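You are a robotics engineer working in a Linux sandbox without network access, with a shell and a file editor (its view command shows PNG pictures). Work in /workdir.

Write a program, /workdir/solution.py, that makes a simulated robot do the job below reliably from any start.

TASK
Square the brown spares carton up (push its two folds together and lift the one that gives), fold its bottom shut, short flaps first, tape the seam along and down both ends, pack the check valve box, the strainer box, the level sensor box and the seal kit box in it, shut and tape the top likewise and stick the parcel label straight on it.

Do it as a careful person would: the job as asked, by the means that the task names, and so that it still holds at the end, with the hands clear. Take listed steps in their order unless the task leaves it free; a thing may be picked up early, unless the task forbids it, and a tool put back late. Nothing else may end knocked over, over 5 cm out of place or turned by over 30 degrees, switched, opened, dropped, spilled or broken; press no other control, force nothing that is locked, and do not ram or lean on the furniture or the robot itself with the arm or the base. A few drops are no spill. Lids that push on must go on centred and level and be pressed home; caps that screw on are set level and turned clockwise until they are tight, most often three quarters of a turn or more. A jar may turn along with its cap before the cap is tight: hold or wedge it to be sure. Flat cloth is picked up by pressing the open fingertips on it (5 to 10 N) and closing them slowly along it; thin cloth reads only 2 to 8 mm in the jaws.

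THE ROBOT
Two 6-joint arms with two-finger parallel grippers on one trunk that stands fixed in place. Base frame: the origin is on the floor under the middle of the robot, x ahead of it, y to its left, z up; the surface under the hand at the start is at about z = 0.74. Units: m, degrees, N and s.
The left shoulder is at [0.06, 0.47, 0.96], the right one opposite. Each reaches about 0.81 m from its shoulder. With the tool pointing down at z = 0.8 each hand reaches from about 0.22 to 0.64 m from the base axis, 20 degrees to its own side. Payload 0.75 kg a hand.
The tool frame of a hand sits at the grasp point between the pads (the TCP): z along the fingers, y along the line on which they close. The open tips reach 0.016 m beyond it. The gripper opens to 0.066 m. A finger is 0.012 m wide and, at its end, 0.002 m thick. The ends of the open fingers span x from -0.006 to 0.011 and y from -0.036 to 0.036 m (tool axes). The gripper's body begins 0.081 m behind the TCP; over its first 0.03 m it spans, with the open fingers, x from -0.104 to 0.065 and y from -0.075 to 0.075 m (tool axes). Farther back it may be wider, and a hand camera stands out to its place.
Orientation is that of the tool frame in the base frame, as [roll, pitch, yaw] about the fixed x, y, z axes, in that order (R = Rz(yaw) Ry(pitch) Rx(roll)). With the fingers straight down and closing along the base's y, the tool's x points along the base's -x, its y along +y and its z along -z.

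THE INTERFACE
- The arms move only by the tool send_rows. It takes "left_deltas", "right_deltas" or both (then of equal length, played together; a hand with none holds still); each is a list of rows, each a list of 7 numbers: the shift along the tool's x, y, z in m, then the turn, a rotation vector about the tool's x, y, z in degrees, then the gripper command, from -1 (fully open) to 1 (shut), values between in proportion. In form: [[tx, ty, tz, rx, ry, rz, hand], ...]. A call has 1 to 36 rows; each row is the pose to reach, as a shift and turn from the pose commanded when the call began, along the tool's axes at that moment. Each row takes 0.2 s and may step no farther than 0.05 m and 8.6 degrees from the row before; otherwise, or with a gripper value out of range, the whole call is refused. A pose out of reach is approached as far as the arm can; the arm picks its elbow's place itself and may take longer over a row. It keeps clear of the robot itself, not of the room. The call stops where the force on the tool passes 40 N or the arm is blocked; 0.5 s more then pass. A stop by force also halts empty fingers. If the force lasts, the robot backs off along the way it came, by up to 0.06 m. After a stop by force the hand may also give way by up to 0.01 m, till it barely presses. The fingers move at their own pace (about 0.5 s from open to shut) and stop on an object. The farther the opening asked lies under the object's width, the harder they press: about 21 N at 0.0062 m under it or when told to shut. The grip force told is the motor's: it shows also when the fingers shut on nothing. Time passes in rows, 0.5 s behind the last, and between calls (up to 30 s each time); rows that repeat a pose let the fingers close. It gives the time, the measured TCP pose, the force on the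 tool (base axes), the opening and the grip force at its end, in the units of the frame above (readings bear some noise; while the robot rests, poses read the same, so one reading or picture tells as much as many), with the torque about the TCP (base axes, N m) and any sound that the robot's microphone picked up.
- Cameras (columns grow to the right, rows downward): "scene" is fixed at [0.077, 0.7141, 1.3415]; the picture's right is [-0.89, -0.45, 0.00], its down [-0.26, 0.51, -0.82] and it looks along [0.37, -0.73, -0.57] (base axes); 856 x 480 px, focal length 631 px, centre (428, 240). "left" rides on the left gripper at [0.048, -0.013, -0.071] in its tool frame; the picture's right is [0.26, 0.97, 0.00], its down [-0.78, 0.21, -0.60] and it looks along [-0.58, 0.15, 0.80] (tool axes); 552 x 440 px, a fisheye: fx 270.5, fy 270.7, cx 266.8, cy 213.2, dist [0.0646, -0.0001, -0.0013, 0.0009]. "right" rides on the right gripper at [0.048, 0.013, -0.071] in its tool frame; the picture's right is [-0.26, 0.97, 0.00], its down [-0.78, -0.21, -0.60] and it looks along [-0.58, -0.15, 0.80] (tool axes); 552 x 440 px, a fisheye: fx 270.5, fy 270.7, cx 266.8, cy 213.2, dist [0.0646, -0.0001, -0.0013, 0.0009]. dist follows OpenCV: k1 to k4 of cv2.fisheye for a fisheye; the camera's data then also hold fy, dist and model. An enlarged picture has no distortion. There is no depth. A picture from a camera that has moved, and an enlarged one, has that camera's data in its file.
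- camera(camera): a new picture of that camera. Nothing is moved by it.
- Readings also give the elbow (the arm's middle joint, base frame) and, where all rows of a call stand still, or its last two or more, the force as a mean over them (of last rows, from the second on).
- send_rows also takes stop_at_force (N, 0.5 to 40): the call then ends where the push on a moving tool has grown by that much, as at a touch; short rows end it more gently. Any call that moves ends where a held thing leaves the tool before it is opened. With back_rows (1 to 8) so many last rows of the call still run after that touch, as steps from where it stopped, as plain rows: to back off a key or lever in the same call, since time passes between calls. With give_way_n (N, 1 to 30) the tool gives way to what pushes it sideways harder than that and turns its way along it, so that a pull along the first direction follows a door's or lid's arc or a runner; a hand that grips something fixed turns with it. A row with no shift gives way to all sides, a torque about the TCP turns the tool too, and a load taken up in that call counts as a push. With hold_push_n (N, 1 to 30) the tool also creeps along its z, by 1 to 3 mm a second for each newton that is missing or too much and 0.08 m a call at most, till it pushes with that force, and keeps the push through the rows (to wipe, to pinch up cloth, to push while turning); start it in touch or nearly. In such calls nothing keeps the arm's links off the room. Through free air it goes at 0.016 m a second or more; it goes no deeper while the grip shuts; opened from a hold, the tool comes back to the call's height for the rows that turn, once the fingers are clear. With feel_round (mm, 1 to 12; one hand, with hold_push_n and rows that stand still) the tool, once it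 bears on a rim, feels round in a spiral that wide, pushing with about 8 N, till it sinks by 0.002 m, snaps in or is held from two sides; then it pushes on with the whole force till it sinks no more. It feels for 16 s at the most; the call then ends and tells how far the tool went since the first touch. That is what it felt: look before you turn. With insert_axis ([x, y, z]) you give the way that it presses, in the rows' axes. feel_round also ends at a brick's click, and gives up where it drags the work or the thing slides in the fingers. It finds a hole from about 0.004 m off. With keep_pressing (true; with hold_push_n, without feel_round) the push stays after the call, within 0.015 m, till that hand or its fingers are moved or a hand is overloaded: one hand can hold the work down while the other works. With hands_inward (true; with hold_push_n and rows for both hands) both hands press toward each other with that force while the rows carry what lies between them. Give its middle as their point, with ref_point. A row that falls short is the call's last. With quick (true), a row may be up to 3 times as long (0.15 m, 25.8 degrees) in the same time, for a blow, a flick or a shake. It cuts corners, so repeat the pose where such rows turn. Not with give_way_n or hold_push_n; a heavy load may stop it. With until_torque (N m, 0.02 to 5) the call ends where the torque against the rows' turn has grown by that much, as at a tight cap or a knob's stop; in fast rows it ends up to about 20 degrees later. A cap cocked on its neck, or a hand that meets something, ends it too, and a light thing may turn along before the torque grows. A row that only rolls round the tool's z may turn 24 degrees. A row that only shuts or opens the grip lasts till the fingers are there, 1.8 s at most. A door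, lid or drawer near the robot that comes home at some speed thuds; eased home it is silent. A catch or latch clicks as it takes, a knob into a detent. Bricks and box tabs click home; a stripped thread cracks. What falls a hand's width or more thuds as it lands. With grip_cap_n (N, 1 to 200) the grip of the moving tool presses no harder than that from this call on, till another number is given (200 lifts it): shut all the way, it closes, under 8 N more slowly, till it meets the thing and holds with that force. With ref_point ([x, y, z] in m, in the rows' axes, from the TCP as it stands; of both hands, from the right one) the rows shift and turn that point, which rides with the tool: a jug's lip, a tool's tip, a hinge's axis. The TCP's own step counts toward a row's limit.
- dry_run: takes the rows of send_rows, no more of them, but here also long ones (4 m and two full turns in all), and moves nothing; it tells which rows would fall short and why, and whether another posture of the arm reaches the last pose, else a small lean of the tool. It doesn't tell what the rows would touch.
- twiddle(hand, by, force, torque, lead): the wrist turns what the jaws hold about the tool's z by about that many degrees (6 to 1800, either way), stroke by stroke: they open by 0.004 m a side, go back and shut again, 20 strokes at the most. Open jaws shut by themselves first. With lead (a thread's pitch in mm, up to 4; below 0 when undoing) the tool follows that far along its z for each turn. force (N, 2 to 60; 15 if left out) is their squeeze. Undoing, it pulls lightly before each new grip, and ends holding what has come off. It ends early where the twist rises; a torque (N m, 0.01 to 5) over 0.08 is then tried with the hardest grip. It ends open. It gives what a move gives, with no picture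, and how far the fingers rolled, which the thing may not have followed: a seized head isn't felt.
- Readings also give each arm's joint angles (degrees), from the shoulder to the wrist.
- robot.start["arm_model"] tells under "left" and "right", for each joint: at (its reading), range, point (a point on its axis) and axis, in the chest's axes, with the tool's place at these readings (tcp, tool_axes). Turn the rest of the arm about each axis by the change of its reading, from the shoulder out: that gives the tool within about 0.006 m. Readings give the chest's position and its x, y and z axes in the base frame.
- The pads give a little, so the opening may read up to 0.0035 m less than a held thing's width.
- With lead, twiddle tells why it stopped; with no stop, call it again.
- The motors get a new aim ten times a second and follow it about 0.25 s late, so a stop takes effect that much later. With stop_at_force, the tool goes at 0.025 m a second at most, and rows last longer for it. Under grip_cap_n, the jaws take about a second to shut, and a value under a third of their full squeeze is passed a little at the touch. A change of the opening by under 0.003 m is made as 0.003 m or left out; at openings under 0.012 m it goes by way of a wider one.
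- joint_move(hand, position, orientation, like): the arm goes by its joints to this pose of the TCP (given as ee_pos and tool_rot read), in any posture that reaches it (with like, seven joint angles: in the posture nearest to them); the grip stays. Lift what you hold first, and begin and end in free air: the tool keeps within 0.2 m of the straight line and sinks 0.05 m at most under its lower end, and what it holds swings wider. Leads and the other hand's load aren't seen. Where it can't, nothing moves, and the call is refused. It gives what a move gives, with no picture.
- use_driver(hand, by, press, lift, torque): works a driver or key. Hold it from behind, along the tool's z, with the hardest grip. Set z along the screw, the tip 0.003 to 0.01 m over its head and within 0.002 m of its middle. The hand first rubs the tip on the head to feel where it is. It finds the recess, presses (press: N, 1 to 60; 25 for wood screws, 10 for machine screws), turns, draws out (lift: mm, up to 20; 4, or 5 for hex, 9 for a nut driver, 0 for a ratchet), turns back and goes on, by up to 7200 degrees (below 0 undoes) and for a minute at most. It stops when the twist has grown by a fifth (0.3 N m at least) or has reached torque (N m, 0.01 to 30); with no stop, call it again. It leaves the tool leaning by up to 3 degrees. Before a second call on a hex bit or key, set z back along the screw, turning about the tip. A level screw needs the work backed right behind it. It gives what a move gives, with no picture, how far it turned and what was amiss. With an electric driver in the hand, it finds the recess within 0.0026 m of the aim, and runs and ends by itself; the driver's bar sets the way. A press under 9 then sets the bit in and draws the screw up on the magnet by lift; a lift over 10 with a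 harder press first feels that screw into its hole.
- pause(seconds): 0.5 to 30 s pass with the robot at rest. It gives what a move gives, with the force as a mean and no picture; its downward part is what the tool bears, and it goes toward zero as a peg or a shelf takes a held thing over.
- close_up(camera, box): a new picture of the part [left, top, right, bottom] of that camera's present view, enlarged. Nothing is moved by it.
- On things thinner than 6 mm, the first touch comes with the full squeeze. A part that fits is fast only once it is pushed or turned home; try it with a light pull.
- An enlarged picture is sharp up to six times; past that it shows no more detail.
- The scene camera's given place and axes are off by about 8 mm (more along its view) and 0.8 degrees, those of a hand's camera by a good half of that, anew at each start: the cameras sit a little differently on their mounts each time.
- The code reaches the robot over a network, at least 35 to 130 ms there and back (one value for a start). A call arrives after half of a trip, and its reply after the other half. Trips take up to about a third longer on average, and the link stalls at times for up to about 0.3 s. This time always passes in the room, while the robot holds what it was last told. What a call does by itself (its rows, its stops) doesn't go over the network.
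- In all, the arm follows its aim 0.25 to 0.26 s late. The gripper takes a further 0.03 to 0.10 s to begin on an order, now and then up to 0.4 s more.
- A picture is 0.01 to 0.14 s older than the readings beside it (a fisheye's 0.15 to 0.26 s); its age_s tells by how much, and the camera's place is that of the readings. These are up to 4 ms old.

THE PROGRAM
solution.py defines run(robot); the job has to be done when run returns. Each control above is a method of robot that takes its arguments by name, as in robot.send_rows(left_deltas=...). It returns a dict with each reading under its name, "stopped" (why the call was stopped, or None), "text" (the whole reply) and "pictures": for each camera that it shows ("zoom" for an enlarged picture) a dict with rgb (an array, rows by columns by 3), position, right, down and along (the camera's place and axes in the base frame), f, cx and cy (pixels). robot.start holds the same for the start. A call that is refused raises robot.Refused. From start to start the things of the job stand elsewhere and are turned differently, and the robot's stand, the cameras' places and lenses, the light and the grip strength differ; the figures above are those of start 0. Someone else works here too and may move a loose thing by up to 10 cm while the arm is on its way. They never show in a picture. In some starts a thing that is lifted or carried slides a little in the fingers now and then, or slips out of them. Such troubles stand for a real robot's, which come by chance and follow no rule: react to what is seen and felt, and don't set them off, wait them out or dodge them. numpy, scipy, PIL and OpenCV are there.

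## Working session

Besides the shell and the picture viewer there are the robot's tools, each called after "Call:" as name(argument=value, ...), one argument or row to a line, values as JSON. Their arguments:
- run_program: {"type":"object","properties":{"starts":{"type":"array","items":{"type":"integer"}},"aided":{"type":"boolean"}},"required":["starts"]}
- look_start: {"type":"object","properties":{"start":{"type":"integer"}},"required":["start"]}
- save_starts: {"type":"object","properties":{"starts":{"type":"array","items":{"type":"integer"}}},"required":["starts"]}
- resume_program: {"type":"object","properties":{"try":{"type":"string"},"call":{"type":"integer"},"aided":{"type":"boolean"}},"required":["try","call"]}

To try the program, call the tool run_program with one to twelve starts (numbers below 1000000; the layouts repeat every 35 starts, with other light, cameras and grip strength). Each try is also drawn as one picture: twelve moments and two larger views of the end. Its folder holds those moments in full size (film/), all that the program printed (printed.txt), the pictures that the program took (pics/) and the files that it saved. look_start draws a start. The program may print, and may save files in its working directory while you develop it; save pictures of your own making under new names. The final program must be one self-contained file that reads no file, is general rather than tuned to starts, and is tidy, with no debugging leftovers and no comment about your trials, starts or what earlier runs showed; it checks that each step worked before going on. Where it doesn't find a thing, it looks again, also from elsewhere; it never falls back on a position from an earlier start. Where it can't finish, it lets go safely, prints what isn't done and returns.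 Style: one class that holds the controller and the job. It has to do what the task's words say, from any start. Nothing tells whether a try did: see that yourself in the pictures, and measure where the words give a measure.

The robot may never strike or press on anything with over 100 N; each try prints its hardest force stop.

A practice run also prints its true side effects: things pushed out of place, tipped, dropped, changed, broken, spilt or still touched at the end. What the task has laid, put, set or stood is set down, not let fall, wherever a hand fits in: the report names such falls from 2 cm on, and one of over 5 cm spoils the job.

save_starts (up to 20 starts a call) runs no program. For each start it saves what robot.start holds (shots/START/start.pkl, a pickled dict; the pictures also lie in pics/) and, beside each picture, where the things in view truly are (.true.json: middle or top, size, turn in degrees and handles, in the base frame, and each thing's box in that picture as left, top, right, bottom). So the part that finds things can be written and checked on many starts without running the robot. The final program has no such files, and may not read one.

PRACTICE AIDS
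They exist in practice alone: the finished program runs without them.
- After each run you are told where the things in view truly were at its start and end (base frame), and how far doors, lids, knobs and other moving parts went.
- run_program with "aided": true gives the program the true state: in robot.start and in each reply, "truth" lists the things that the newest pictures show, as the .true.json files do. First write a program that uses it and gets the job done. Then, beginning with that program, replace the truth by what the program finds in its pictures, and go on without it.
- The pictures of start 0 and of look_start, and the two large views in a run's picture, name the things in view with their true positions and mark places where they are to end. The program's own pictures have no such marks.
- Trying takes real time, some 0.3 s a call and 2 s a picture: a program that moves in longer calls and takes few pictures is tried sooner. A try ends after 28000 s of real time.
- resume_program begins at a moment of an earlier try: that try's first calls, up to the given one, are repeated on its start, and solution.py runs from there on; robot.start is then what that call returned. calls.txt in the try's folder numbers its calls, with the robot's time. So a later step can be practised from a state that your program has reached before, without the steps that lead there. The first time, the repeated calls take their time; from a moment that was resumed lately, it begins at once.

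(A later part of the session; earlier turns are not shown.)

```bash
cd /workdir && cat src/10_vision.py src/30_look.py src/45_plan.py
```

```text
# ----------------------------------------------------------------- pictures

# The span of each colour's tints, taken against those of the table: (lowest, highest).
PALETTE = {
    "table": ((-0.03, -0.05, -0.2), (0.08, 0.04, 0.12)),
    "card": ((0.42, 0.08, -0.25), (0.49, 0.17, 0.2)),
    "tape": ((0.55, 0.45, -0.25), (0.68, 0.68, 0.12)),
    "blue": ((-0.3, -0.64, -0.25), (-0.1, -0.48, 0.08)),
    "white": ((0.22, -0.22, 0.14), (0.28, -0.12, 0.4)),
    "dark": ((0.13, -0.3, -0.55), (0.27, -0.12, 0.03)),
    "green": ((-0.03, -0.04, -0.3), (0.08, 0.08, 0.08)),
    "navy": ((0.02, -0.5, -0.35), (0.14, -0.33, 0.1)),
    "cream": ((0.32, 0.08, 0.1), (0.38, 0.18, 0.26)),
    "orange": ((0.58, 0.12, -0.26), (0.78, 0.34, 0.15)),
    "yellow": ((0.33, 0.4, -0.26), (0.42, 0.58, 0.18)),
}
SPANS = np.float32(list(PALETTE.values()))
COLOUR = {name: number for number, name in enumerate(PALETTE)}

# The outline of a fingertip as the hand's camera sees it, from the face of its pad.
FINGER = np.array([(14.8, 12.8, -12), (9.1, 0.4, 16), (-0.8, 0.3, 16), (-12.8, 3.4, -20)]) / 1000


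def camera_pose(picture):
    axes = np.column_stack([picture["right"], picture["down"], picture["along"]])
    return pose(picture["position"], Rotation.from_matrix(axes).as_matrix())


def project(view, points):
    local = carry(inv(view["pose"]), points)
    out = np.hypot(local[..., 0], local[..., 1]) + 1e-12
    angle = np.arctan2(out, local[..., 2])
    scale = angle * np.polyval(view["bend"], angle ** 2) / out
    return local[..., :2] * scale[..., None] * view["focal"] + view["centre"]


def rays(view, pixels):
    flat = (np.asarray(pixels, float) - view["centre"]) / view["focal"]
    angle = out = np.linalg.norm(flat, axis=-1, keepdims=True) + 1e-12
    for _ in range(8):
        angle = out / np.polyval(view["bend"], angle ** 2)
    return np.concatenate([flat * np.sin(angle) / out, np.cos(angle)], -1) @ view["pose"][:3, :3].T


def tints_of(rgb):
    """Red over green, green over blue and brightness of each pixel, all as logarithms."""
    logs = np.log(cv2.GaussianBlur(rgb.astype(np.float32), (0, 0), 0.8) + 6)
    return logs @ np.float32([[1, 0, 0.1], [-1, 1, 0.1], [0, -1, 0.1]])


def tints_at(view, pixels):
    """The tints at rows of pixels; not a number where the picture does not show the room."""
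    return cv2.remap(view["shown"], pixels.astype(np.float32), None, cv2.INTER_LINEAR, borderValue=(np.nan,) * 3)


def likeness(tints, colours):
    span = SPANS[colours]
    off = tints - np.clip(tints, span[..., 0, :], span[..., 1, :])
    return np.exp(-(off ** 2).sum(-1) / 0.01)


def colours_along(parts, eye, directions):
    """The colour of the first part that each ray meets."""
    frames, halves = np.array([part[0] for part in parts]), np.array([part[1] for part in parts])[:, None]
    eyes = np.einsum("mij,mi->mj", frames[:, :3, :3], eye - frames[:, :3, 3])[:, None]
    steps = directions @ frames[:, :3, :3] + 1e-12
    first, last = (-halves - eyes) / steps, (halves - eyes) / steps
    near, far = np.minimum(first, last).max(2), np.maximum(first, last).min(2)
    near[(near > far) | (far < 0)] = np.inf
    return np.array([COLOUR[part[2]] for part in parts])[near.argmin(0)] * np.isfinite(near.min(0))


def between(half, spacing):
    count = round(2 * half / spacing)
    return (np.arange(count) + 0.5) / max(count, 1) * 2 - 1


def rims(parts, spacing):
    """Points on the parts' edges, as the part's number, the place in it (-1 to 1) and the edge's direction."""
    found = [(number, *np.roll((along, a, b), axis), *frame[:3, axis])
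             for number, (frame, half, _) in enumerate(parts) for axis in range(3)
             for along in between(half[axis], spacing) for a in (-1, 1) for b in (-1, 1)]
    found = np.array(found)
    return found[:, 0].astype(int), found[:, 1:4], found[:, 4:]


def points_of(parts, numbers, places):
    frames, halves = np.array([part[0] for part in parts])[numbers], np.array([part[1] for part in parts])[numbers]
    return np.einsum("nij,nj->ni", frames[:, :3, :3], places * halves) + frames[:, :3, 3]


def skin(parts, spacing):
    """Points on the parts' outer faces, with their normals and colours."""
    found = [(number, *np.roll((side, a, b), axis), *frame[:3, axis] * side)
             for number, (frame, half, _) in enumerate(parts) for axis in range(3) for side in (-1, 1)
             for a in between(half[axis - 2], spacing) for b in between(half[axis - 1], spacing)]
    found = np.array(found)
    numbers, normals = found[:, 0].astype(int), found[:, 4:]
    points = points_of(parts, numbers, found[:, 1:4])
    outer = distances([(inv(frame), half) for frame, half, _ in parts], points + 1e-4 * normals).min(0) > 0
    outer &= normals[:, 2] > -0.9
    return points[outer], normals[outer], np.array([COLOUR[part[2]] for part in parts])[numbers[outer]]


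def crossings(view, points, directions):
    """Where edge points lie in a picture, and the picture's direction across each edge."""
    spots = project(view, points)
    return spots, unit(project(view, points + 0.001 * directions) - spots + 1e-9)[:, ::-1] * (1, -1)


def edges_near(view, spots, across, sides, reach):
    """Looks across each spot for a step between two colours.

    Gives the steps' pixels, which spots were in sight, and at which of them a step was found.
    """
    offsets = np.arange(-reach - 3, reach + 3.1, 0.5)
    line = tints_at(view, spots[:, None] + across[:, None] * offsets[:, None])
    slope = np.linalg.norm(gaussian_filter1d(line, 1.5, axis=1, order=1), axis=2)[:, 6:-6]
    before, after = line[:, :-12], line[:, 12:]
    gate = 1
    for own, other, colour, beyond in ((before, after, *sides.T[..., None]), (after, before, *sides.T[::-1, :, None])):
        gate = gate * np.where(colour > 0, likeness(own, colour), 1 - 0.9 * likeness(own, beyond))
    score = np.nan_to_num(slope * gate) * np.exp(-0.5 * (offsets[6:-6] / reach) ** 2)
    rows, best = np.arange(len(spots)), np.clip(score.argmax(1), 1, score.shape[1] - 2)
    low, peak, high = (np.nan_to_num(slope[rows, best + step]) for step in (-1, 0, 1))
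    offset = offsets[6 + best] + np.clip(0.25 * (high - low) / np.maximum(2 * peak - low - high, 1e-6), -0.7, 0.7)
    return spots + across * offset[:, None], np.isfinite(slope[:, 2 * reach]), score[rows, best] > 0.012


def match_edges(parts, view, reach):
    """Pairs the edges that parts should show with steps in a picture.

    Gives the paired points (part numbers and places), their pixels, the directions across, and the number in sight.
    """
    eye = view["pose"][:3, 3]
    numbers, places, directions = rims(parts, max(0.004, 0.025 * np.linalg.norm(parts[0][0][:3, 3] - eye)))
    spots, across = crossings(view, points_of(parts, numbers, places), directions)
    seen = np.array([colours_along(parts, eye, rays(view, spots + across * off)) for off in (-3.5, -0.1, 0.1, 3.5)])
    shown = (seen[0] == seen[1]) & (seen[2] == seen[3]) & (seen[0] != seen[3])
    shown[shown.argmax()] = True
    pixels, sighted, found = edges_near(view, spots[shown], across[shown], seen[::3, shown].T, reach)
    found &= sighted
    return numbers[shown][found], places[shown][found], pixels[found], across[shown][found], sighted.sum()


def edge_misses(parts, view, match):
    numbers, places, pixels, across, _ = match
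    return ((project(view, points_of(parts, numbers, places)) - pixels) * across).sum(1)


def finger_outline(opening, side):
    return (FINGER + (0, opening / 2, 0)) * (1, side, 1)


def match_fingers(view, reach):
    """Pairs the fingertips' edges with steps in a picture: points in the tool frame, pixels, directions across."""
    points, directions = [], []
    for side in (-1, 1):
        corners = finger_outline(view["opening"], side)[::side]
        for a, b, count in zip(corners, corners[1:], (6, 3, 6)):
            points += list(np.linspace(a, b, count + 2)[1:-1])
            directions += [unit(b - a)] * count
    points, own = np.array(points), {**view, "pose": view["mount"], "shown": view["tints"]}
    spots, across = crossings(own, points, np.array(directions))
    pixels, _, found = edges_near(own, spots, across, np.tile((0, COLOUR["dark"]), (len(points), 1)), reach)
    return points[found], pixels[found], across[found]


def placed(frame, parts):
    return [(frame @ own, half, colour) for own, half, colour in parts]


def cover(faces, frame, views, shifts=((0, 0, 0),)):
    """How well the pictures show a thing's colours on its faces (0 to 1), for each shift of its frame."""
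    points, normals, colours = faces
    points, normals = carry(frame, points) + np.asarray(shifts)[:, None], normals @ frame[:3, :3].T
    gain, sighted, most = 0, 0, 1e-6
    for view in views:
        facing = np.maximum((unit(view["pose"][:3, 3] - points) * normals).sum(2), 0)
        like = likeness(tints_at(view, project(view, points)), colours)
        gain, sighted = gain + np.nansum(like * facing, 1), sighted + (np.isfinite(like) * facing).sum(1)
        most = np.maximum(most, facing.sum(1))
    return gain / (sighted + 0.15 * most)


def search(parts, height, views, area, yaws, step):
    """The likeliest places (x, y, yaw) of a thing; area holds the points of the table to try."""
    tops = area + UP * (TABLE + height + max(frame[2, 3] + half[2] for frame, half, _ in parts))
    area = area[np.any([likeness(tints_at(view, project(view, tops[None]))[0], 0) < 0.5 for view in views], 0)]
    if not len(area):
        return []
    faces = skin(parts, step * 1.3)
    scores = np.array([cover(faces, on_table(0, 0, yaw, height), views, area) for yaw in yaws])
    found = []
    for _ in range(3):
        turned, at = np.unravel_index(scores.argmax(), scores.shape)
        found.append((*area[at, :2], yaws[turned]))
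        scores[np.ix_(np.abs(wrap(yaws - yaws[turned])) < 40, np.linalg.norm(area - area[at], axis=1) < 3 * step)] = 0
    return found


def grid(low, high, step):
    return np.array([(x, y, 0) for x in np.arange(low[0], high[0], step) for y in np.arange(low[1], high[1], step)])


def solve(misses, change, scale):
    """Makes the misses (pixels) small, heeding those far beyond the scale little, with as small a change as will do.

    Gives the change, the misses that remain and how uncertain each part of the change still is.
    """
    miss, prior = misses(change), 6 * np.eye(len(change))
    slope = np.column_stack([misses(change + 1e-3 * step) - miss for step in np.eye(len(change))]) / 1e-3
    for wider in (4, 2, 1, 1):
        weighted = slope.T / (1 + (miss / (scale * wider)) ** 2)
        change = change - np.linalg.solve(weighted @ slope + prior, weighted @ miss + prior @ change)
        miss = misses(change)
    return change, miss, np.sqrt(np.diag(np.linalg.inv(weighted @ slope + prior) @ prior))


def fit(shape, values, leeway, views, reaches=(12, 6, 3)):
    """Adjusts the values of shape(*values) till its edges lie on those in the pictures.

    Gives the values, the share of the edges in sight that were met, and how uncertain each value still is.
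    """
    first, leeway = np.asarray(values, float), np.asarray(leeway, float)
    change = np.zeros(len(first))

    def misses(change):
        parts = shape(*first + change * leeway)
        return np.concatenate([edge_misses(parts, view, match) for view, match in zip(views, matches)])

    for reach in reaches:
        matches = [match_edges(shape(*first + change * leeway), view, reach) for view in views]
        change, miss, doubt = solve(misses, change, max(1, reach / 5))
    return first + change * leeway, (np.abs(miss) < 2).sum() / (sum(match[-1] for match in matches) + 5), doubt * leeway


# ------------------------------------------------- what the things look like

def part(colour, low, high, frame=pose()):
    """A coloured block between two corners that are given in mm."""
    low, high = np.asarray(low) / 1000, np.asarray(high) / 1000
    return frame @ pose((low + high) / 2), (high - low) / 2, colour


def flat_shape():
    return [part("card", (-108, -123.5, 0.5), (108, 123.5, 3)), part("card", (-258, -123.5, 9.5), (-42, 123.5, 12.5)),
            part("card", (-42, -119, 6), (108, 119, 8)), part("card", (-258, -119, 4), (-108, 119, 6.5)),
            part("card", (-42, -48, 1), (111, 48, 7)), part("card", (-261, -48, 6), (-42, 48, 12.5))]


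def box_shape(name):
    half = np.array(BOXES[name]) * 500
    x, y, z = half
    body, *prints = {"check valve": ["green", ("white", -24, -14.5, 20, 14.5), ("cream", 25, -y, 31, y)],
                     "strainer": ["orange"],
                     "level sensor": ["navy", ("dark", -x, -y, -5, y)],
                     "seal kit": ["yellow", ("white", -26, -20.5, 26, -7), ("orange", -17, 2, 17, 9)]}[name]
    return [part(body, -half, half)] + [part(colour, (a, b, z), (c, d, z + 0.2)) for colour, a, b, c, d in prints]


def disc(colour, radius, low, high, frame):
    return [part(colour, (-radius, -radius * 0.2, low), (radius, radius * 0.2, high), frame @ pose(matrix=rz(angle)))
            for angle in np.arange(0, 180, 22.5)]


def gun_shape():
    hub = pose((0.037, 0.0095, 0))
    return [part("blue", (-153, -26.5, -16), (-34, -7.5, 16)), *disc("tape", 52.5, -24, 24, hub),
            *disc("blue", 37, 24, 24.5, hub)]


def label_shape():
    return [part("white", (-57, -38, 0), (57, 38, 0.2))]


def feeder_shape():
    """In the frame of the label on it."""
    return label_shape() + [part("dark", (-85, -60, -75), (33, 60, -0.5))]


def leaflet_shape():
    return [part("white", (0, -210, -1), (297, 210, 0), pose(matrix=ry(-63)))]


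    # ---- looking

    def look(self, hand):
        """A picture of a hand's camera, with what is needed to relate it to the room."""
        picture = self.call("camera", camera=hand)["pictures"][hand]
        tints, q = tints_of(picture["rgb"]), self.read_joints(hand)
        if hand not in self.table_tint:
            green = (tints[..., 0] < 0.05) & (tints[..., 1] - tints[..., 0] > 0.25)
            self.table_tint[hand] = np.median(tints[green], axis=0)
        return self.posed({
            "hand": hand, "q": q, "torques": weight_torques(hand, q, self.load[hand]), "opening": self.opening(hand),
            "other": self.body(OTHER[hand], self.joints(OTHER[hand]))[0], "tints": tints - self.table_tint[hand],
            "focal": vec(picture["f"], picture["fy"]), "centre": vec(picture["cx"], picture["cy"]),
            "bend": [*picture["dist"][::-1], 1]})

    def camera_at(self, view, errors):
        """The camera's pose in the tool frame and in the room."""
        mount = self.mount[view["hand"]] @ nudge(errors[12:])
        return {**view, "mount": mount,
                "pose": forward(view["hand"], view["q"] + errors[:6] + errors[6:12] * view["torques"]) @ mount}

    def posed(self, view):
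        """The view as the calibration now places it, with the robot's own fingers and other arm blanked out."""
        view = self.camera_at(view, self.errors[view["hand"]])
        own, hidden = {**view, "pose": view["mount"]}, np.zeros(view["tints"].shape[:2], np.uint8)
        base = hand_points(0).reshape(2, -1, 3)[1, 2:10] + (0, view["opening"] / 2, 0)
        ahead = carry(inv(view["pose"]), view["other"])[:, 2] > 0.02
        shapes = [project(view, view["other"][ahead])] if ahead.any() else []
        for side in (-1, 1):
            shapes += [project(own, np.vstack([finger_outline(view["opening"], side), base[4:] * (1, side, 1)])),
                       project(own, base * (1, side, 1))]
        for shape in shapes:
            cv2.fillConvexPoly(hidden, cv2.convexHull(shape.astype(np.int32)), 1)
        rows, columns = np.indices(hidden.shape)
        hidden = cv2.dilate(hidden, np.ones((7, 7))) | (np.hypot(columns - view["centre"][0], rows - view["centre"][1]) > 305)
        view["shown"] = np.where(hidden[..., None], np.float32(np.nan), view["tints"])
        return view

    def calibrate(self, views, flat=None):
        """Finds the arms' errors from the fingers in the pictures, and from the flat carton (x, y, yaw) if given."""
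        change = np.zeros(2 * len(ERRORS) + 3)
        change[:-3] = np.concatenate([(self.errors[hand] - ERRORS) / LEEWAY for hand in SIDE])

        def unpack(change):
            errors = dict(zip(SIDE, ERRORS + change[:-3].reshape(2, -1) * LEEWAY))
            return errors, flat and on_table(*flat + change[-3:] * (0.05, 0.05, 10))

        for reach in (40, 20, 10, 4, 3) if flat else (25, 10, 4):
            frame = unpack(change)[1]
            fingers = [match_fingers(view, min(reach, 4) if flat else reach) for view in views]
            matches = [flat and match_edges(placed(frame, flat_shape()), view, reach) for view in views]

            def misses(change):
                errors, frame = unpack(change)
                parts, found = flat and placed(frame, flat_shape()), []
                for view, (points, pixels, across), match in zip(views, fingers, matches):
                    view = self.camera_at(view, errors[view["hand"]])
                    found.append(((project({**view, "pose": view["mount"]}, points) - pixels) * across).sum(1) / 2)
                    found += [edge_misses(parts, view, match)] if flat else []
                return np.concatenate(found)

            change = solve(misses, change, max(1, reach / 5))[0]
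            self.errors, frame = unpack(change)
            views[:] = [self.posed(view) for view in views]
        return frame

    # ---- where to work

    def clearance(self, frame, points, names):
        blocks = [self.blocks[name] for name in names if name in self.blocks]
        return distances(blocks, carry(frame, points)).min() if blocks else 1.0

    def plan_places(self):
        """Chooses where the carton is squared, where it is folded and packed, and where it is taped."""
        fixed, edge, start = ("feeder", "leaflet", "gun"), self.table_edge, self.carton
        sheet, sweep = outline(-0.26, 0.11, 0.125), outline(-0.26, 0.23, 0.125)
        chisel, standing = outline(-0.38, -0.26, 0.04), outline(-0.13, 0.14, 0.1)
        pivot = outline(0.11, 0.26, 0.035)
        at_first = min(0.012, self.clearance(start, sheet, fixed))

        def lack(have, need, scale=0.01):
            return (max(0, need - have) / scale) ** 2

        def from_left(frame, point=(0, 0, 0)):
            return np.linalg.norm(carry(frame, point)[:2] - SHOULDER["left"][:2])

        def flat_cost(frame):
            cost = lack(self.clearance(frame, sweep, fixed), 0.02) + lack(self.clearance(frame, chisel, fixed), 0.03)
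            cost += lack(self.clearance(frame, pivot, fixed), 0.015) + lack(0.61, from_left(frame, (0.11, 0, 0)))
            cost += lack(carry(frame, [(0.11, 0.048, 0), (-0.26, 0.048, 0)])[:, 0].min(), edge + 0.03)
            cost += lack(self.clearance(blend(start, frame, 0.5), sheet, fixed), at_first, 0.005)
            return cost + (np.linalg.norm(frame[:2, 3] - (0.38, -0.1)) / 0.1) ** 2 + ((yaw_of(frame) - 92) / 15) ** 2

        def bench_cost(frame):
            cost = lack(self.clearance(frame, standing, fixed), 0.015) + lack(self.clearance(frame, pivot, fixed), 0.01)
            cost += lack(0.605, from_left(frame)) + lack(frame[0, 3], edge + 0.08)
            return cost + (np.linalg.norm(frame[:2, 3] - (0.37, -0.06)) / 0.1) ** 2 + ((yaw_of(frame) - 100) / 10) ** 2

        places = [on_table(x, y, yaw) for x in np.arange(0.3, 0.47, 0.015) for y in np.arange(-0.2, 0.04, 0.015)
                  for yaw in (78, 86, 93, 100, 107)]
        self.flat_place, self.bench = min(places, key=flat_cost), min(places, key=bench_cost)
        out = np.clip(edge + 0.11, 0.365, 0.41)
        self.tape_place = on_table(out, -0.23, np.interp(out, (0.365, 0.41), (136, 133)))

    def work_area(self):
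        """What has to be free of boxes for the carton and the hands."""
        areas = [(blend(self.carton, self.flat_place, share), (-0.26, -0.13), (0.13, 0.13)) for share in (0.3, 0.6)]
        areas += [(self.flat_place, (-0.26, -0.13), (0.18, 0.13)), (self.flat_place, (0, -0.05), (0.27, 0.05)),
                  (self.bench, (-0.13, -0.125), (0.15, 0.125)), (self.bench, (0, -0.05), (0.24, 0.05)),
                  (self.tape_place, (-0.13, -0.1), (0.15, 0.1))]
        return [block(frame, (*low, 0), (*high, 0.1)) for frame, low, high in areas]

    def free_spot(self, name):
        """A place for a box that is off the work area, clear of other things and easy to reach."""
        size = BOXES[name]
        others = [value for key, value in self.blocks.items() if key not in (name, "table", "stand")]
        area, ring = self.work_area(), outline(-size[0] / 2, size[0] / 2, size[1] / 2, 0)
        fingers = outline(-0.02, 0.02, size[1] / 2 + 0.02, 0)

        def cost(frame):
            points = carry(frame, ring)
            margins = (distances(area, points).min() - 0.01, distances(others, points).min() - 0.03,
                       distances(others, carry(frame, fingers)).min() - 0.025,
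                       points[:, 0].min() - self.table_edge - 0.025, self.table_end - points[:, 1].max() - 0.03)
            away = np.linalg.norm(frame[:2, 3] - SHOULDER["left"][:2])
            return (np.minimum(margins, 0) ** 2).sum() / 0.01 ** 2 + ((away - 0.46) / 0.1) ** 2

        spots = [on_table(x, y, heading(SHOULDER["left"][:2] - (x, y)) + 25, size[2] / 2)
                 for x in np.arange(0.26, 0.63, 0.02) for y in np.arange(0.06, 0.6, 0.02)]
        return min(spots, key=cost)
```

```bash
cd /workdir && cat src/50_carton.py src/55_boxes.py
```

```text
    # ---- squaring and turning the carton

    def set_carton(self, frame, height, half=(0.115, 0.08)):
        self.carton = frame
        self.blocks["carton"] = block(frame, (-half[0], -half[1], 0), (*half, height))

    def set_flat(self, frame):
        self.carton = frame
        self.blocks["carton"] = block(frame, (-0.26, -0.125, 0), (0.11, 0.125, 0.012))

    def slide_flat(self, goal):
        """Slides the flat carton to the goal under two pressing fingertips."""
        start = self.carton

        def finger(hand, z, share=0.0, tilt=30):
            place = (0.06 if hand == "left" else -0.17, 0.02, z)
            return blend(start, goal, share) @ tool_at(place, leaning(tilt, OWN_END[hand]), (0, 0, TIP))

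        sliding = [(0.009, share) for share in np.linspace(0, 1, 5)]
        styles = [{"tilt": tilt} for tilt in (25, 40)]
        finger = self.line_up(finger, [(0.1,), *sliding, (0.07, 1)], dict.fromkeys(SIDE, 0), styles)
        self.both(finger, [(0.025,)])
        self.settle(*SIDE)
        self.both(finger, sliding[:1], step=0.003, pushes=dict.fromkeys(SIDE, -UP * 4))
        self.both(finger, sliding[1:], step=0.007, twist=2)
        self.both(finger, [(0.02, 1), (0.07, 1)], step=0.01, pushes=dict.fromkeys(SIDE, np.zeros(3)))
        self.set_flat(goal)

    def square_up(self):
        """Pushes the folds together, lifts the right one and bends the tube past square so that it stays open."""
        flat = self.carton

        def stop(x, z):
            return flat @ tool_at((x, 0, z), leaning(42, 0), (0, 0, TIP))

        def chisel(x, z, tilt=40):
            return flat @ tool_at((x, 0, z), leaning(tilt, 180) @ rz(180), (0, 0.033, TIP))

        def arc(angle, reach, tilt=40):
            return chisel(-LONG / 2 - reach * cos(angle), 0.0035 + reach * sin(angle), tilt)

        over = [shifted(arc(angle, WIDE, 3), -UP * 0.011 * min(1, (150 - angle) / 40)) for angle in range(90, 146, 5)]
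        ways = {"left": [stop(0.135, 0.12), stop(0.107, 0), stop(0.27, 0.15)],
                "right": [chisel(-0.285, 0.12), arc(0, 0.15), arc(45, 0.15), arc(90, 0.15), over[0], over[-1]]}
        self.approach("left", ways["left"], gap=0)
        self.approach("right", ways["right"], gap=JAW)
        self.glide(stop(0.13, 0.02), chisel(-0.28, 0.02))
        self.settle(*SIDE)
        self.glide(stop(0.122, 0.0025), chisel(-0.272, 0.009), step=0.006)
        self.settle(*SIDE, within=0.001)
        self.glide(stop(0.107, 0.0025), chisel(-0.25, 0.009), step=0.004)
        self.glide(right=[arc(angle, 0.138) for angle in range(4, 21, 2)])
        self.glide(right=[arc(angle, 0.143 if angle < 61 else 0.146) for angle in range(22, 91, 4)])
        self.glide(right=arc(90, 0.146, 3))
        self.glide(right=arc(90, 0.139, 3), step=0.003)
        self.glide(left=[stop(0.135, 0.004), stop(0.16, 0.1), stop(0.27, 0.15)], step=0.015)
        self.glide(right=over, step=0.01, rest=2)
        self.glide(right=over[::-1], step=0.01)
        self.back_off("right", flat[:3, :3] @ vec(-0.02, 0, 0.04))
        self.set_carton(flat, 0.156, (0.14, 0.125))

    def turn_over(self, grip, roll, goal, level):
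        """Squeezes the end walls between both hands, rolls the carton about its length and sets it down.

        grip is where the roll's axis passes through the carton, goal is the table frame under that axis at
        the end and level the axis's height there.
        """
        start = self.carton @ pose((0, *grip))
        lift = max(grip[1], level) + 0.045

        def tip(hand, out, height, share=0.0, angle=0.0, toward=0, sense=1):
            axis = blend(start, goal, share)
            axis[2, 3] = TABLE + height
            if hand == "left":
                return axis @ tool_at((out, 0, 0), leaning(55, toward), (0, 0, TIP))
            if roll == 90:
                axes = rx(angle) @ leaning(90, 180) @ rz(180)
            else:
                axes = rx(sense * angle) @ leaning(90 - 14 * cos(angle), 180, "over")
            return axis @ tool_at((-out, 0, 0), axes, (0, 0, TIP))

        def squeeze(frame, force):
            return {hand: -SIDE[hand] * force * frame[:3, 0] for hand in SIDE}

        held = END - 0.002
        turning = [(held, lift, angle / roll, angle) for angle in np.arange(0, roll + 1, 15.0)]
        stations = [(0.15, grip[1] + 0.03), (0.14, grip[1]), *turning, (held, level, 1, roll), (0.15, level, 1, roll)]
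        styles = [{"toward": toward, "sense": sense} for toward in (0, -20, 20) for sense in (1, -1)]
        tip = self.line_up(tip, stations, {"left": 0, "right": JAW}, styles)
        self.both(tip, stations[1:2])
        self.settle(*SIDE)
        self.both(tip, [(END + 0.004, grip[1])], step=0.005)
        self.both(tip, [(held, grip[1])], step=0.0015, pushes=squeeze(start, 6))
        self.both(tip, turning[:1], step=0.008)
        self.both(tip, turning[1:], step=0.01, twist=5, pushes=squeeze(goal, 6))
        self.both(tip, [(held, level, 1, roll)], step=0.008)
        self.both(tip, [(END + 0.004, level, 1, roll)], step=0.0015, pushes=squeeze(goal, 0))
        self.both(tip, stations[-1:], step=0.008)

    # ---- flaps

    def splay_long_flaps(self):
        """Bends both long top flaps outward, to make room for a hand."""
        carton, hinge = self.carton, SHUT["top"] - 0.0025

        def finger(hand, angle, off=0.004, out=0.056):
            s = SIDE[hand]
            place = (0, s * (0.073 + out * sin(angle) - off * cos(angle)), hinge + out * cos(angle) + off * sin(angle))
            return carton @ tool_at(place, leaning(48, OWN_END[hand], "under"), (0, 0, TIP))

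        bend = [(angle,) for angle in range(0, 76, 5)]
        finger = self.line_up(finger, [(0, 0.025, 0.13), *bend[::3]], dict.fromkeys(SIDE, 0))
        self.both(finger, [(0, 0.022)], step=0.012)
        self.settle(*SIDE)
        self.both(finger, bend, step=0.008)
        self.call("pause", seconds=10)
        self.both(finger, [*bend[:3:-2], (15, 0.015, 0.07), (5, 0.02, 0.13)])
        self.set_carton(carton, SHUT["top"] + FLAP, (0.115, 0.125))

    def fold_short_flaps(self, side):
        """Bends both short flaps far in, so that they stay about level when let go."""
        carton, hinge = self.carton, SHUT[side] - 0.006

        def straddle(hand, angle, off=0.002, out=0.045):
            s = SIDE[hand]
            axes = leaning(np.interp(angle, (0, 60, 100, 150), (50, 45, 33, 20)), OWN_END[hand])
            place = (s * (LONG / 2 - out * sin(angle) + off * cos(angle)), 0, hinge + out * cos(angle) + off * sin(angle))
            return carton @ tool_at(place, axes, (0, 0.034 * np.sign(axes[2, 1]), TIP))

        bend = [(angle,) for angle in range(0, 141, 4)]
        straddle = self.line_up(straddle, [(0, 0.05), *bend[::4]], dict.fromkeys(SIDE, JAW))
        self.both(straddle, [(0, 0.015)])
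        self.settle(*SIDE)
        self.both(straddle, bend[:18])
        self.both(straddle, bend[18:], pushes={hand: -2 * UP + 1.5 * s * carton[:3, 0] for hand, s in SIDE.items()})
        self.settle(*SIDE)
        self.call("pause", seconds=28)
        self.both(straddle, [*bend[:12:-3], (50, 0.04, 0.07)], pushes=dict.fromkeys(SIDE, np.zeros(3)))
        self.set_carton(carton, SHUT[side] + FLAP)

    def fold_long_flaps(self, side, goal, splay=(0, 0)):
        """Pinches and folds both long flaps, takes the carton to the goal and leaves the left hand holding them down."""
        start, shut = self.carton, SHUT[side]

        def pinch(hand, share, back=0.0, way=0.0, rise=0.0):
            s, first = SIDE[hand], splay[hand == "right"]
            flap = blend(start, goal, way) @ pose((0, s * 0.073, shut - 0.0025 + rise), rx(s * (first + (74 - first) * share)))
            return flap @ tool_at((s * 0.088, 0, 0.052), leaning(60, OWN_END[hand], "over"), (0, 0, back))

        def clamp(y, z):
            return goal @ tool_at((0.07, y, shut + z), leaning(45, 0, "under"), (0.006, 0, TIP))

        folding = [(share, 0, 0, -0.003) for share in np.linspace(0, 1, 16)]
        moving = [(1, 0, way, 0) for way in np.linspace(0, 1, 5)]
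        pinch = self.line_up(pinch, [(0, 0.08), *folding[::3], *moving], dict.fromkeys(SIDE, 0.05))
        self.settle(*SIDE)
        self.both(pinch, [(0,)], step=0.01)
        self.settle(*SIDE)
        self.jaws(0, 0)
        self.both(pinch, folding, twist=5)
        self.both(pinch, moving, step=0.008, twist=3)
        self.settle(*SIDE, within=0.003)
        self.set_carton(goal, shut + 0.055)
        self.call("pause", seconds=10)
        eased = (42 - splay[0]) / (74 - splay[0])
        self.glide(left=[pinch("left", share, 0, 1) for share in np.linspace(0.97, eased, 6)], twist=5)
        self.jaws(left=0.025)
        self.glide(left=pinch("left", eased, 0.06, 1), step=0.015)
        self.approach("left", [clamp(0.012, 0.085), clamp(0, 0)], gap=JAW)
        self.glide(left=clamp(0.012, 0.055))
        self.settle("left")
        self.glide(left=[clamp(0.012, 0.038), clamp(0.005, 0.027), clamp(0, 0.017)], step=0.006, rest=2,
                   gaps={"left": [JAW, JAW, 0.055]}, pushes={"left": -UP * 6})
        self.jaws(right=0.012)
        self.glide(right=[pinch("right", 0.95, 0.05, 1), pinch("right", 0.95, 0.09, 1, 0.04)], step=0.012)
        self.glide(left=clamp(0, 0), step=0.004, rest=2, gaps={"left": [0.055, 0.046]}, pushes={"left": -UP * 17})
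        self.set_carton(goal, shut)


    # ---- boxes

    def set_box(self, name, frame):
        half = np.array(BOXES[name]) / 2
        self.things[name], self.blocks[name] = frame, block(frame, -half, half)

    def choose_grip(self, name, tilts, along=0.0, leans=(0,)):
        """The easiest grip across a box's width, as (cost, tool pose in the box's frame); the first tilt is best."""
        size = BOXES[name]
        choices = [(roll, tilt, lean) for roll in ROLLS for tilt in tilts for lean in leans]
        grips = [roll @ pose((along, 0, size[2] / 2 - 0.005), rx(lean) @ leaning(tilt, 0, "under"))
                 for roll, tilt, lean in choices]
        ways = [[shifted(self.things[name] @ grip, UP * rise) for rise in (0.08, 0)] for grip in grips]
        costs = [abs(tilt - tilts[0]) / 15 + abs(lean) / 6 for _, tilt, lean in choices]
        cost, which, _ = self.easiest("left", ways, costs, (name,), size[1] + 0.02)
        return cost, None if which is None else grips[which]

    def take_box(self, name, held):
        """Picks a box up; held is the tool's pose in its frame."""
        size = BOXES[name]
        grip = self.things[name] @ held
        self.approach("left", [shifted(grip, UP * 0.08), grip], gap=size[1] + 0.02, without=(name,))
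        self.glide(left=shifted(grip, UP * 0.04))
        self.settle("left")
        self.glide(left=grip, step=0.008)
        self.settle("left")
        self.jaws(left=0)
        del self.blocks[name]
        corners = [(x, y, -size[2] / 2) for x in (-size[0] / 2, size[0] / 2) for y in (-size[1] / 2, size[1] / 2)]
        self.cargo["left"] = carry(inv(held), corners)
        self.back_off("left", UP * 0.06)

    def drag_box(self, name):
        """Drags a box that is out of reach toward the left arm, under a fingertip."""
        box, size = self.things[name], BOXES[name]
        toward = heading(SHOULDER["left"] - box[:3, 3])
        pull = vec(cos(toward), sin(toward), 0)
        spot = carry(box, (0.012 * np.sign(box[:3, 0] @ pull), 0, size[2] / 2))

        def finger(hand, rise, far=0.0, tilt=55):
            return tool_at(spot + UP * rise + pull * far, leaning(tilt, toward), (0, 0, TIP))

        finger = self.line_up(finger, [(0.06,), (0,), (0, 0.07)], {"left": 0}, [{"tilt": 45}, {"tilt": 58}])
        self.glide(left=finger("left", 0.015))
        self.settle("left")
        self.glide(left=finger("left", 0), step=0.003, pushes={"left": -UP * 4})
        self.glide(left=finger("left", 0, 0.07), step=0.005)
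        self.back_off("left", UP * 0.06)
        self.set_box(name, shifted(box, pull * 0.07))

    def move_box(self, name):
        """Puts a box on a free spot, turned so that it is easy to pack from there."""
        for _ in range(3):
            cost, held = self.choose_grip(name, (15, 0, 28, 40, 50), leans=(0, 12, -12))
            if cost < 9:
                break
            self.drag_box(name)
            self.find_box(name)
        else:
            raise Trouble(f"the {name} box cannot be gripped")
        spot = self.free_spot(name)
        self.take_box(name, held)
        spots = [spot @ pose(matrix=rz(angle)) @ roll for angle in (0, 15, -15) for roll in ROLLS]
        spot = spots[self.approach("left", *[[shifted(spot @ held, UP * 0.07), spot @ held] for spot in spots], without=())]
        self.glide(left=shifted(spot @ held, UP * 0.025))
        self.settle("left")
        self.glide(left=shifted(spot @ held, UP * 0.001), step=0.005)
        self.jaws(left=BOXES[name][1] + 0.018)
        self.cargo["left"] = np.zeros((0, 3))
        self.back_off("left", UP * 0.07)
        self.set_box(name, spot)

    def in_the_way(self, name):
        size = BOXES[name]
        return distances(self.work_area(), carry(self.things[name], outline(-size[0] / 2, size[0] / 2, size[1] / 2, 0))).min() < 0

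    def clear_boxes(self):
        """Moves the boxes that lie where the carton is worked on, or that could not be packed from where they lie."""
        for name in sorted(BOXES, key=lambda name: np.linalg.norm(self.things[name][:3, 3] - SHOULDER["left"])):
            if self.in_the_way(name) or self.packing_grip(name)[0] > 4:
                self.find_box(name)
                self.move_box(name)

    @staticmethod
    def packing_style(name):
        """The hand's tilt and its place along the box, so that it fits between the short flaps."""
        return (31, 0.012) if SLOTS[name][0] < 0 else (15, -0.014)

    def packing_grip(self, name):
        tilt, along = self.packing_style(name)
        return self.choose_grip(name, (tilt, tilt - 9, tilt + 9), along)

    def pack(self, name):
        size, (x, y) = BOXES[name], SLOTS[name]
        self.find_box(name)
        if self.packing_grip(name)[0] > 6:
            self.move_box(name)
            self.find_box(name)
        held = self.packing_grip(name)[1]
        self.take_box(name, held)
        tilt, along = self.packing_style(name)
        grip = pose((along, 0, size[2] / 2 - 0.005), leaning(tilt, 0, "under"))

        def slot(rise, share=1.0):
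            return self.carton @ pose((x, y * share, 0.016 + size[2] / 2 + rise), rx(11 * np.sign(y))) @ grip

        self.approach("left", [slot(0.19), slot(0)])
        self.glide(left=slot(0.11))
        self.settle("left")
        self.glide(left=slot(0.04), step=0.01)
        self.settle("left")
        self.glide(left=slot(0), step=0.005)
        self.jaws(left=size[1] + 0.007)
        self.cargo["left"] = np.zeros((0, 3))
        self.glide(left=[slot(0.04, 0.85), slot(0.19, 0.6)], step=0.012)
```

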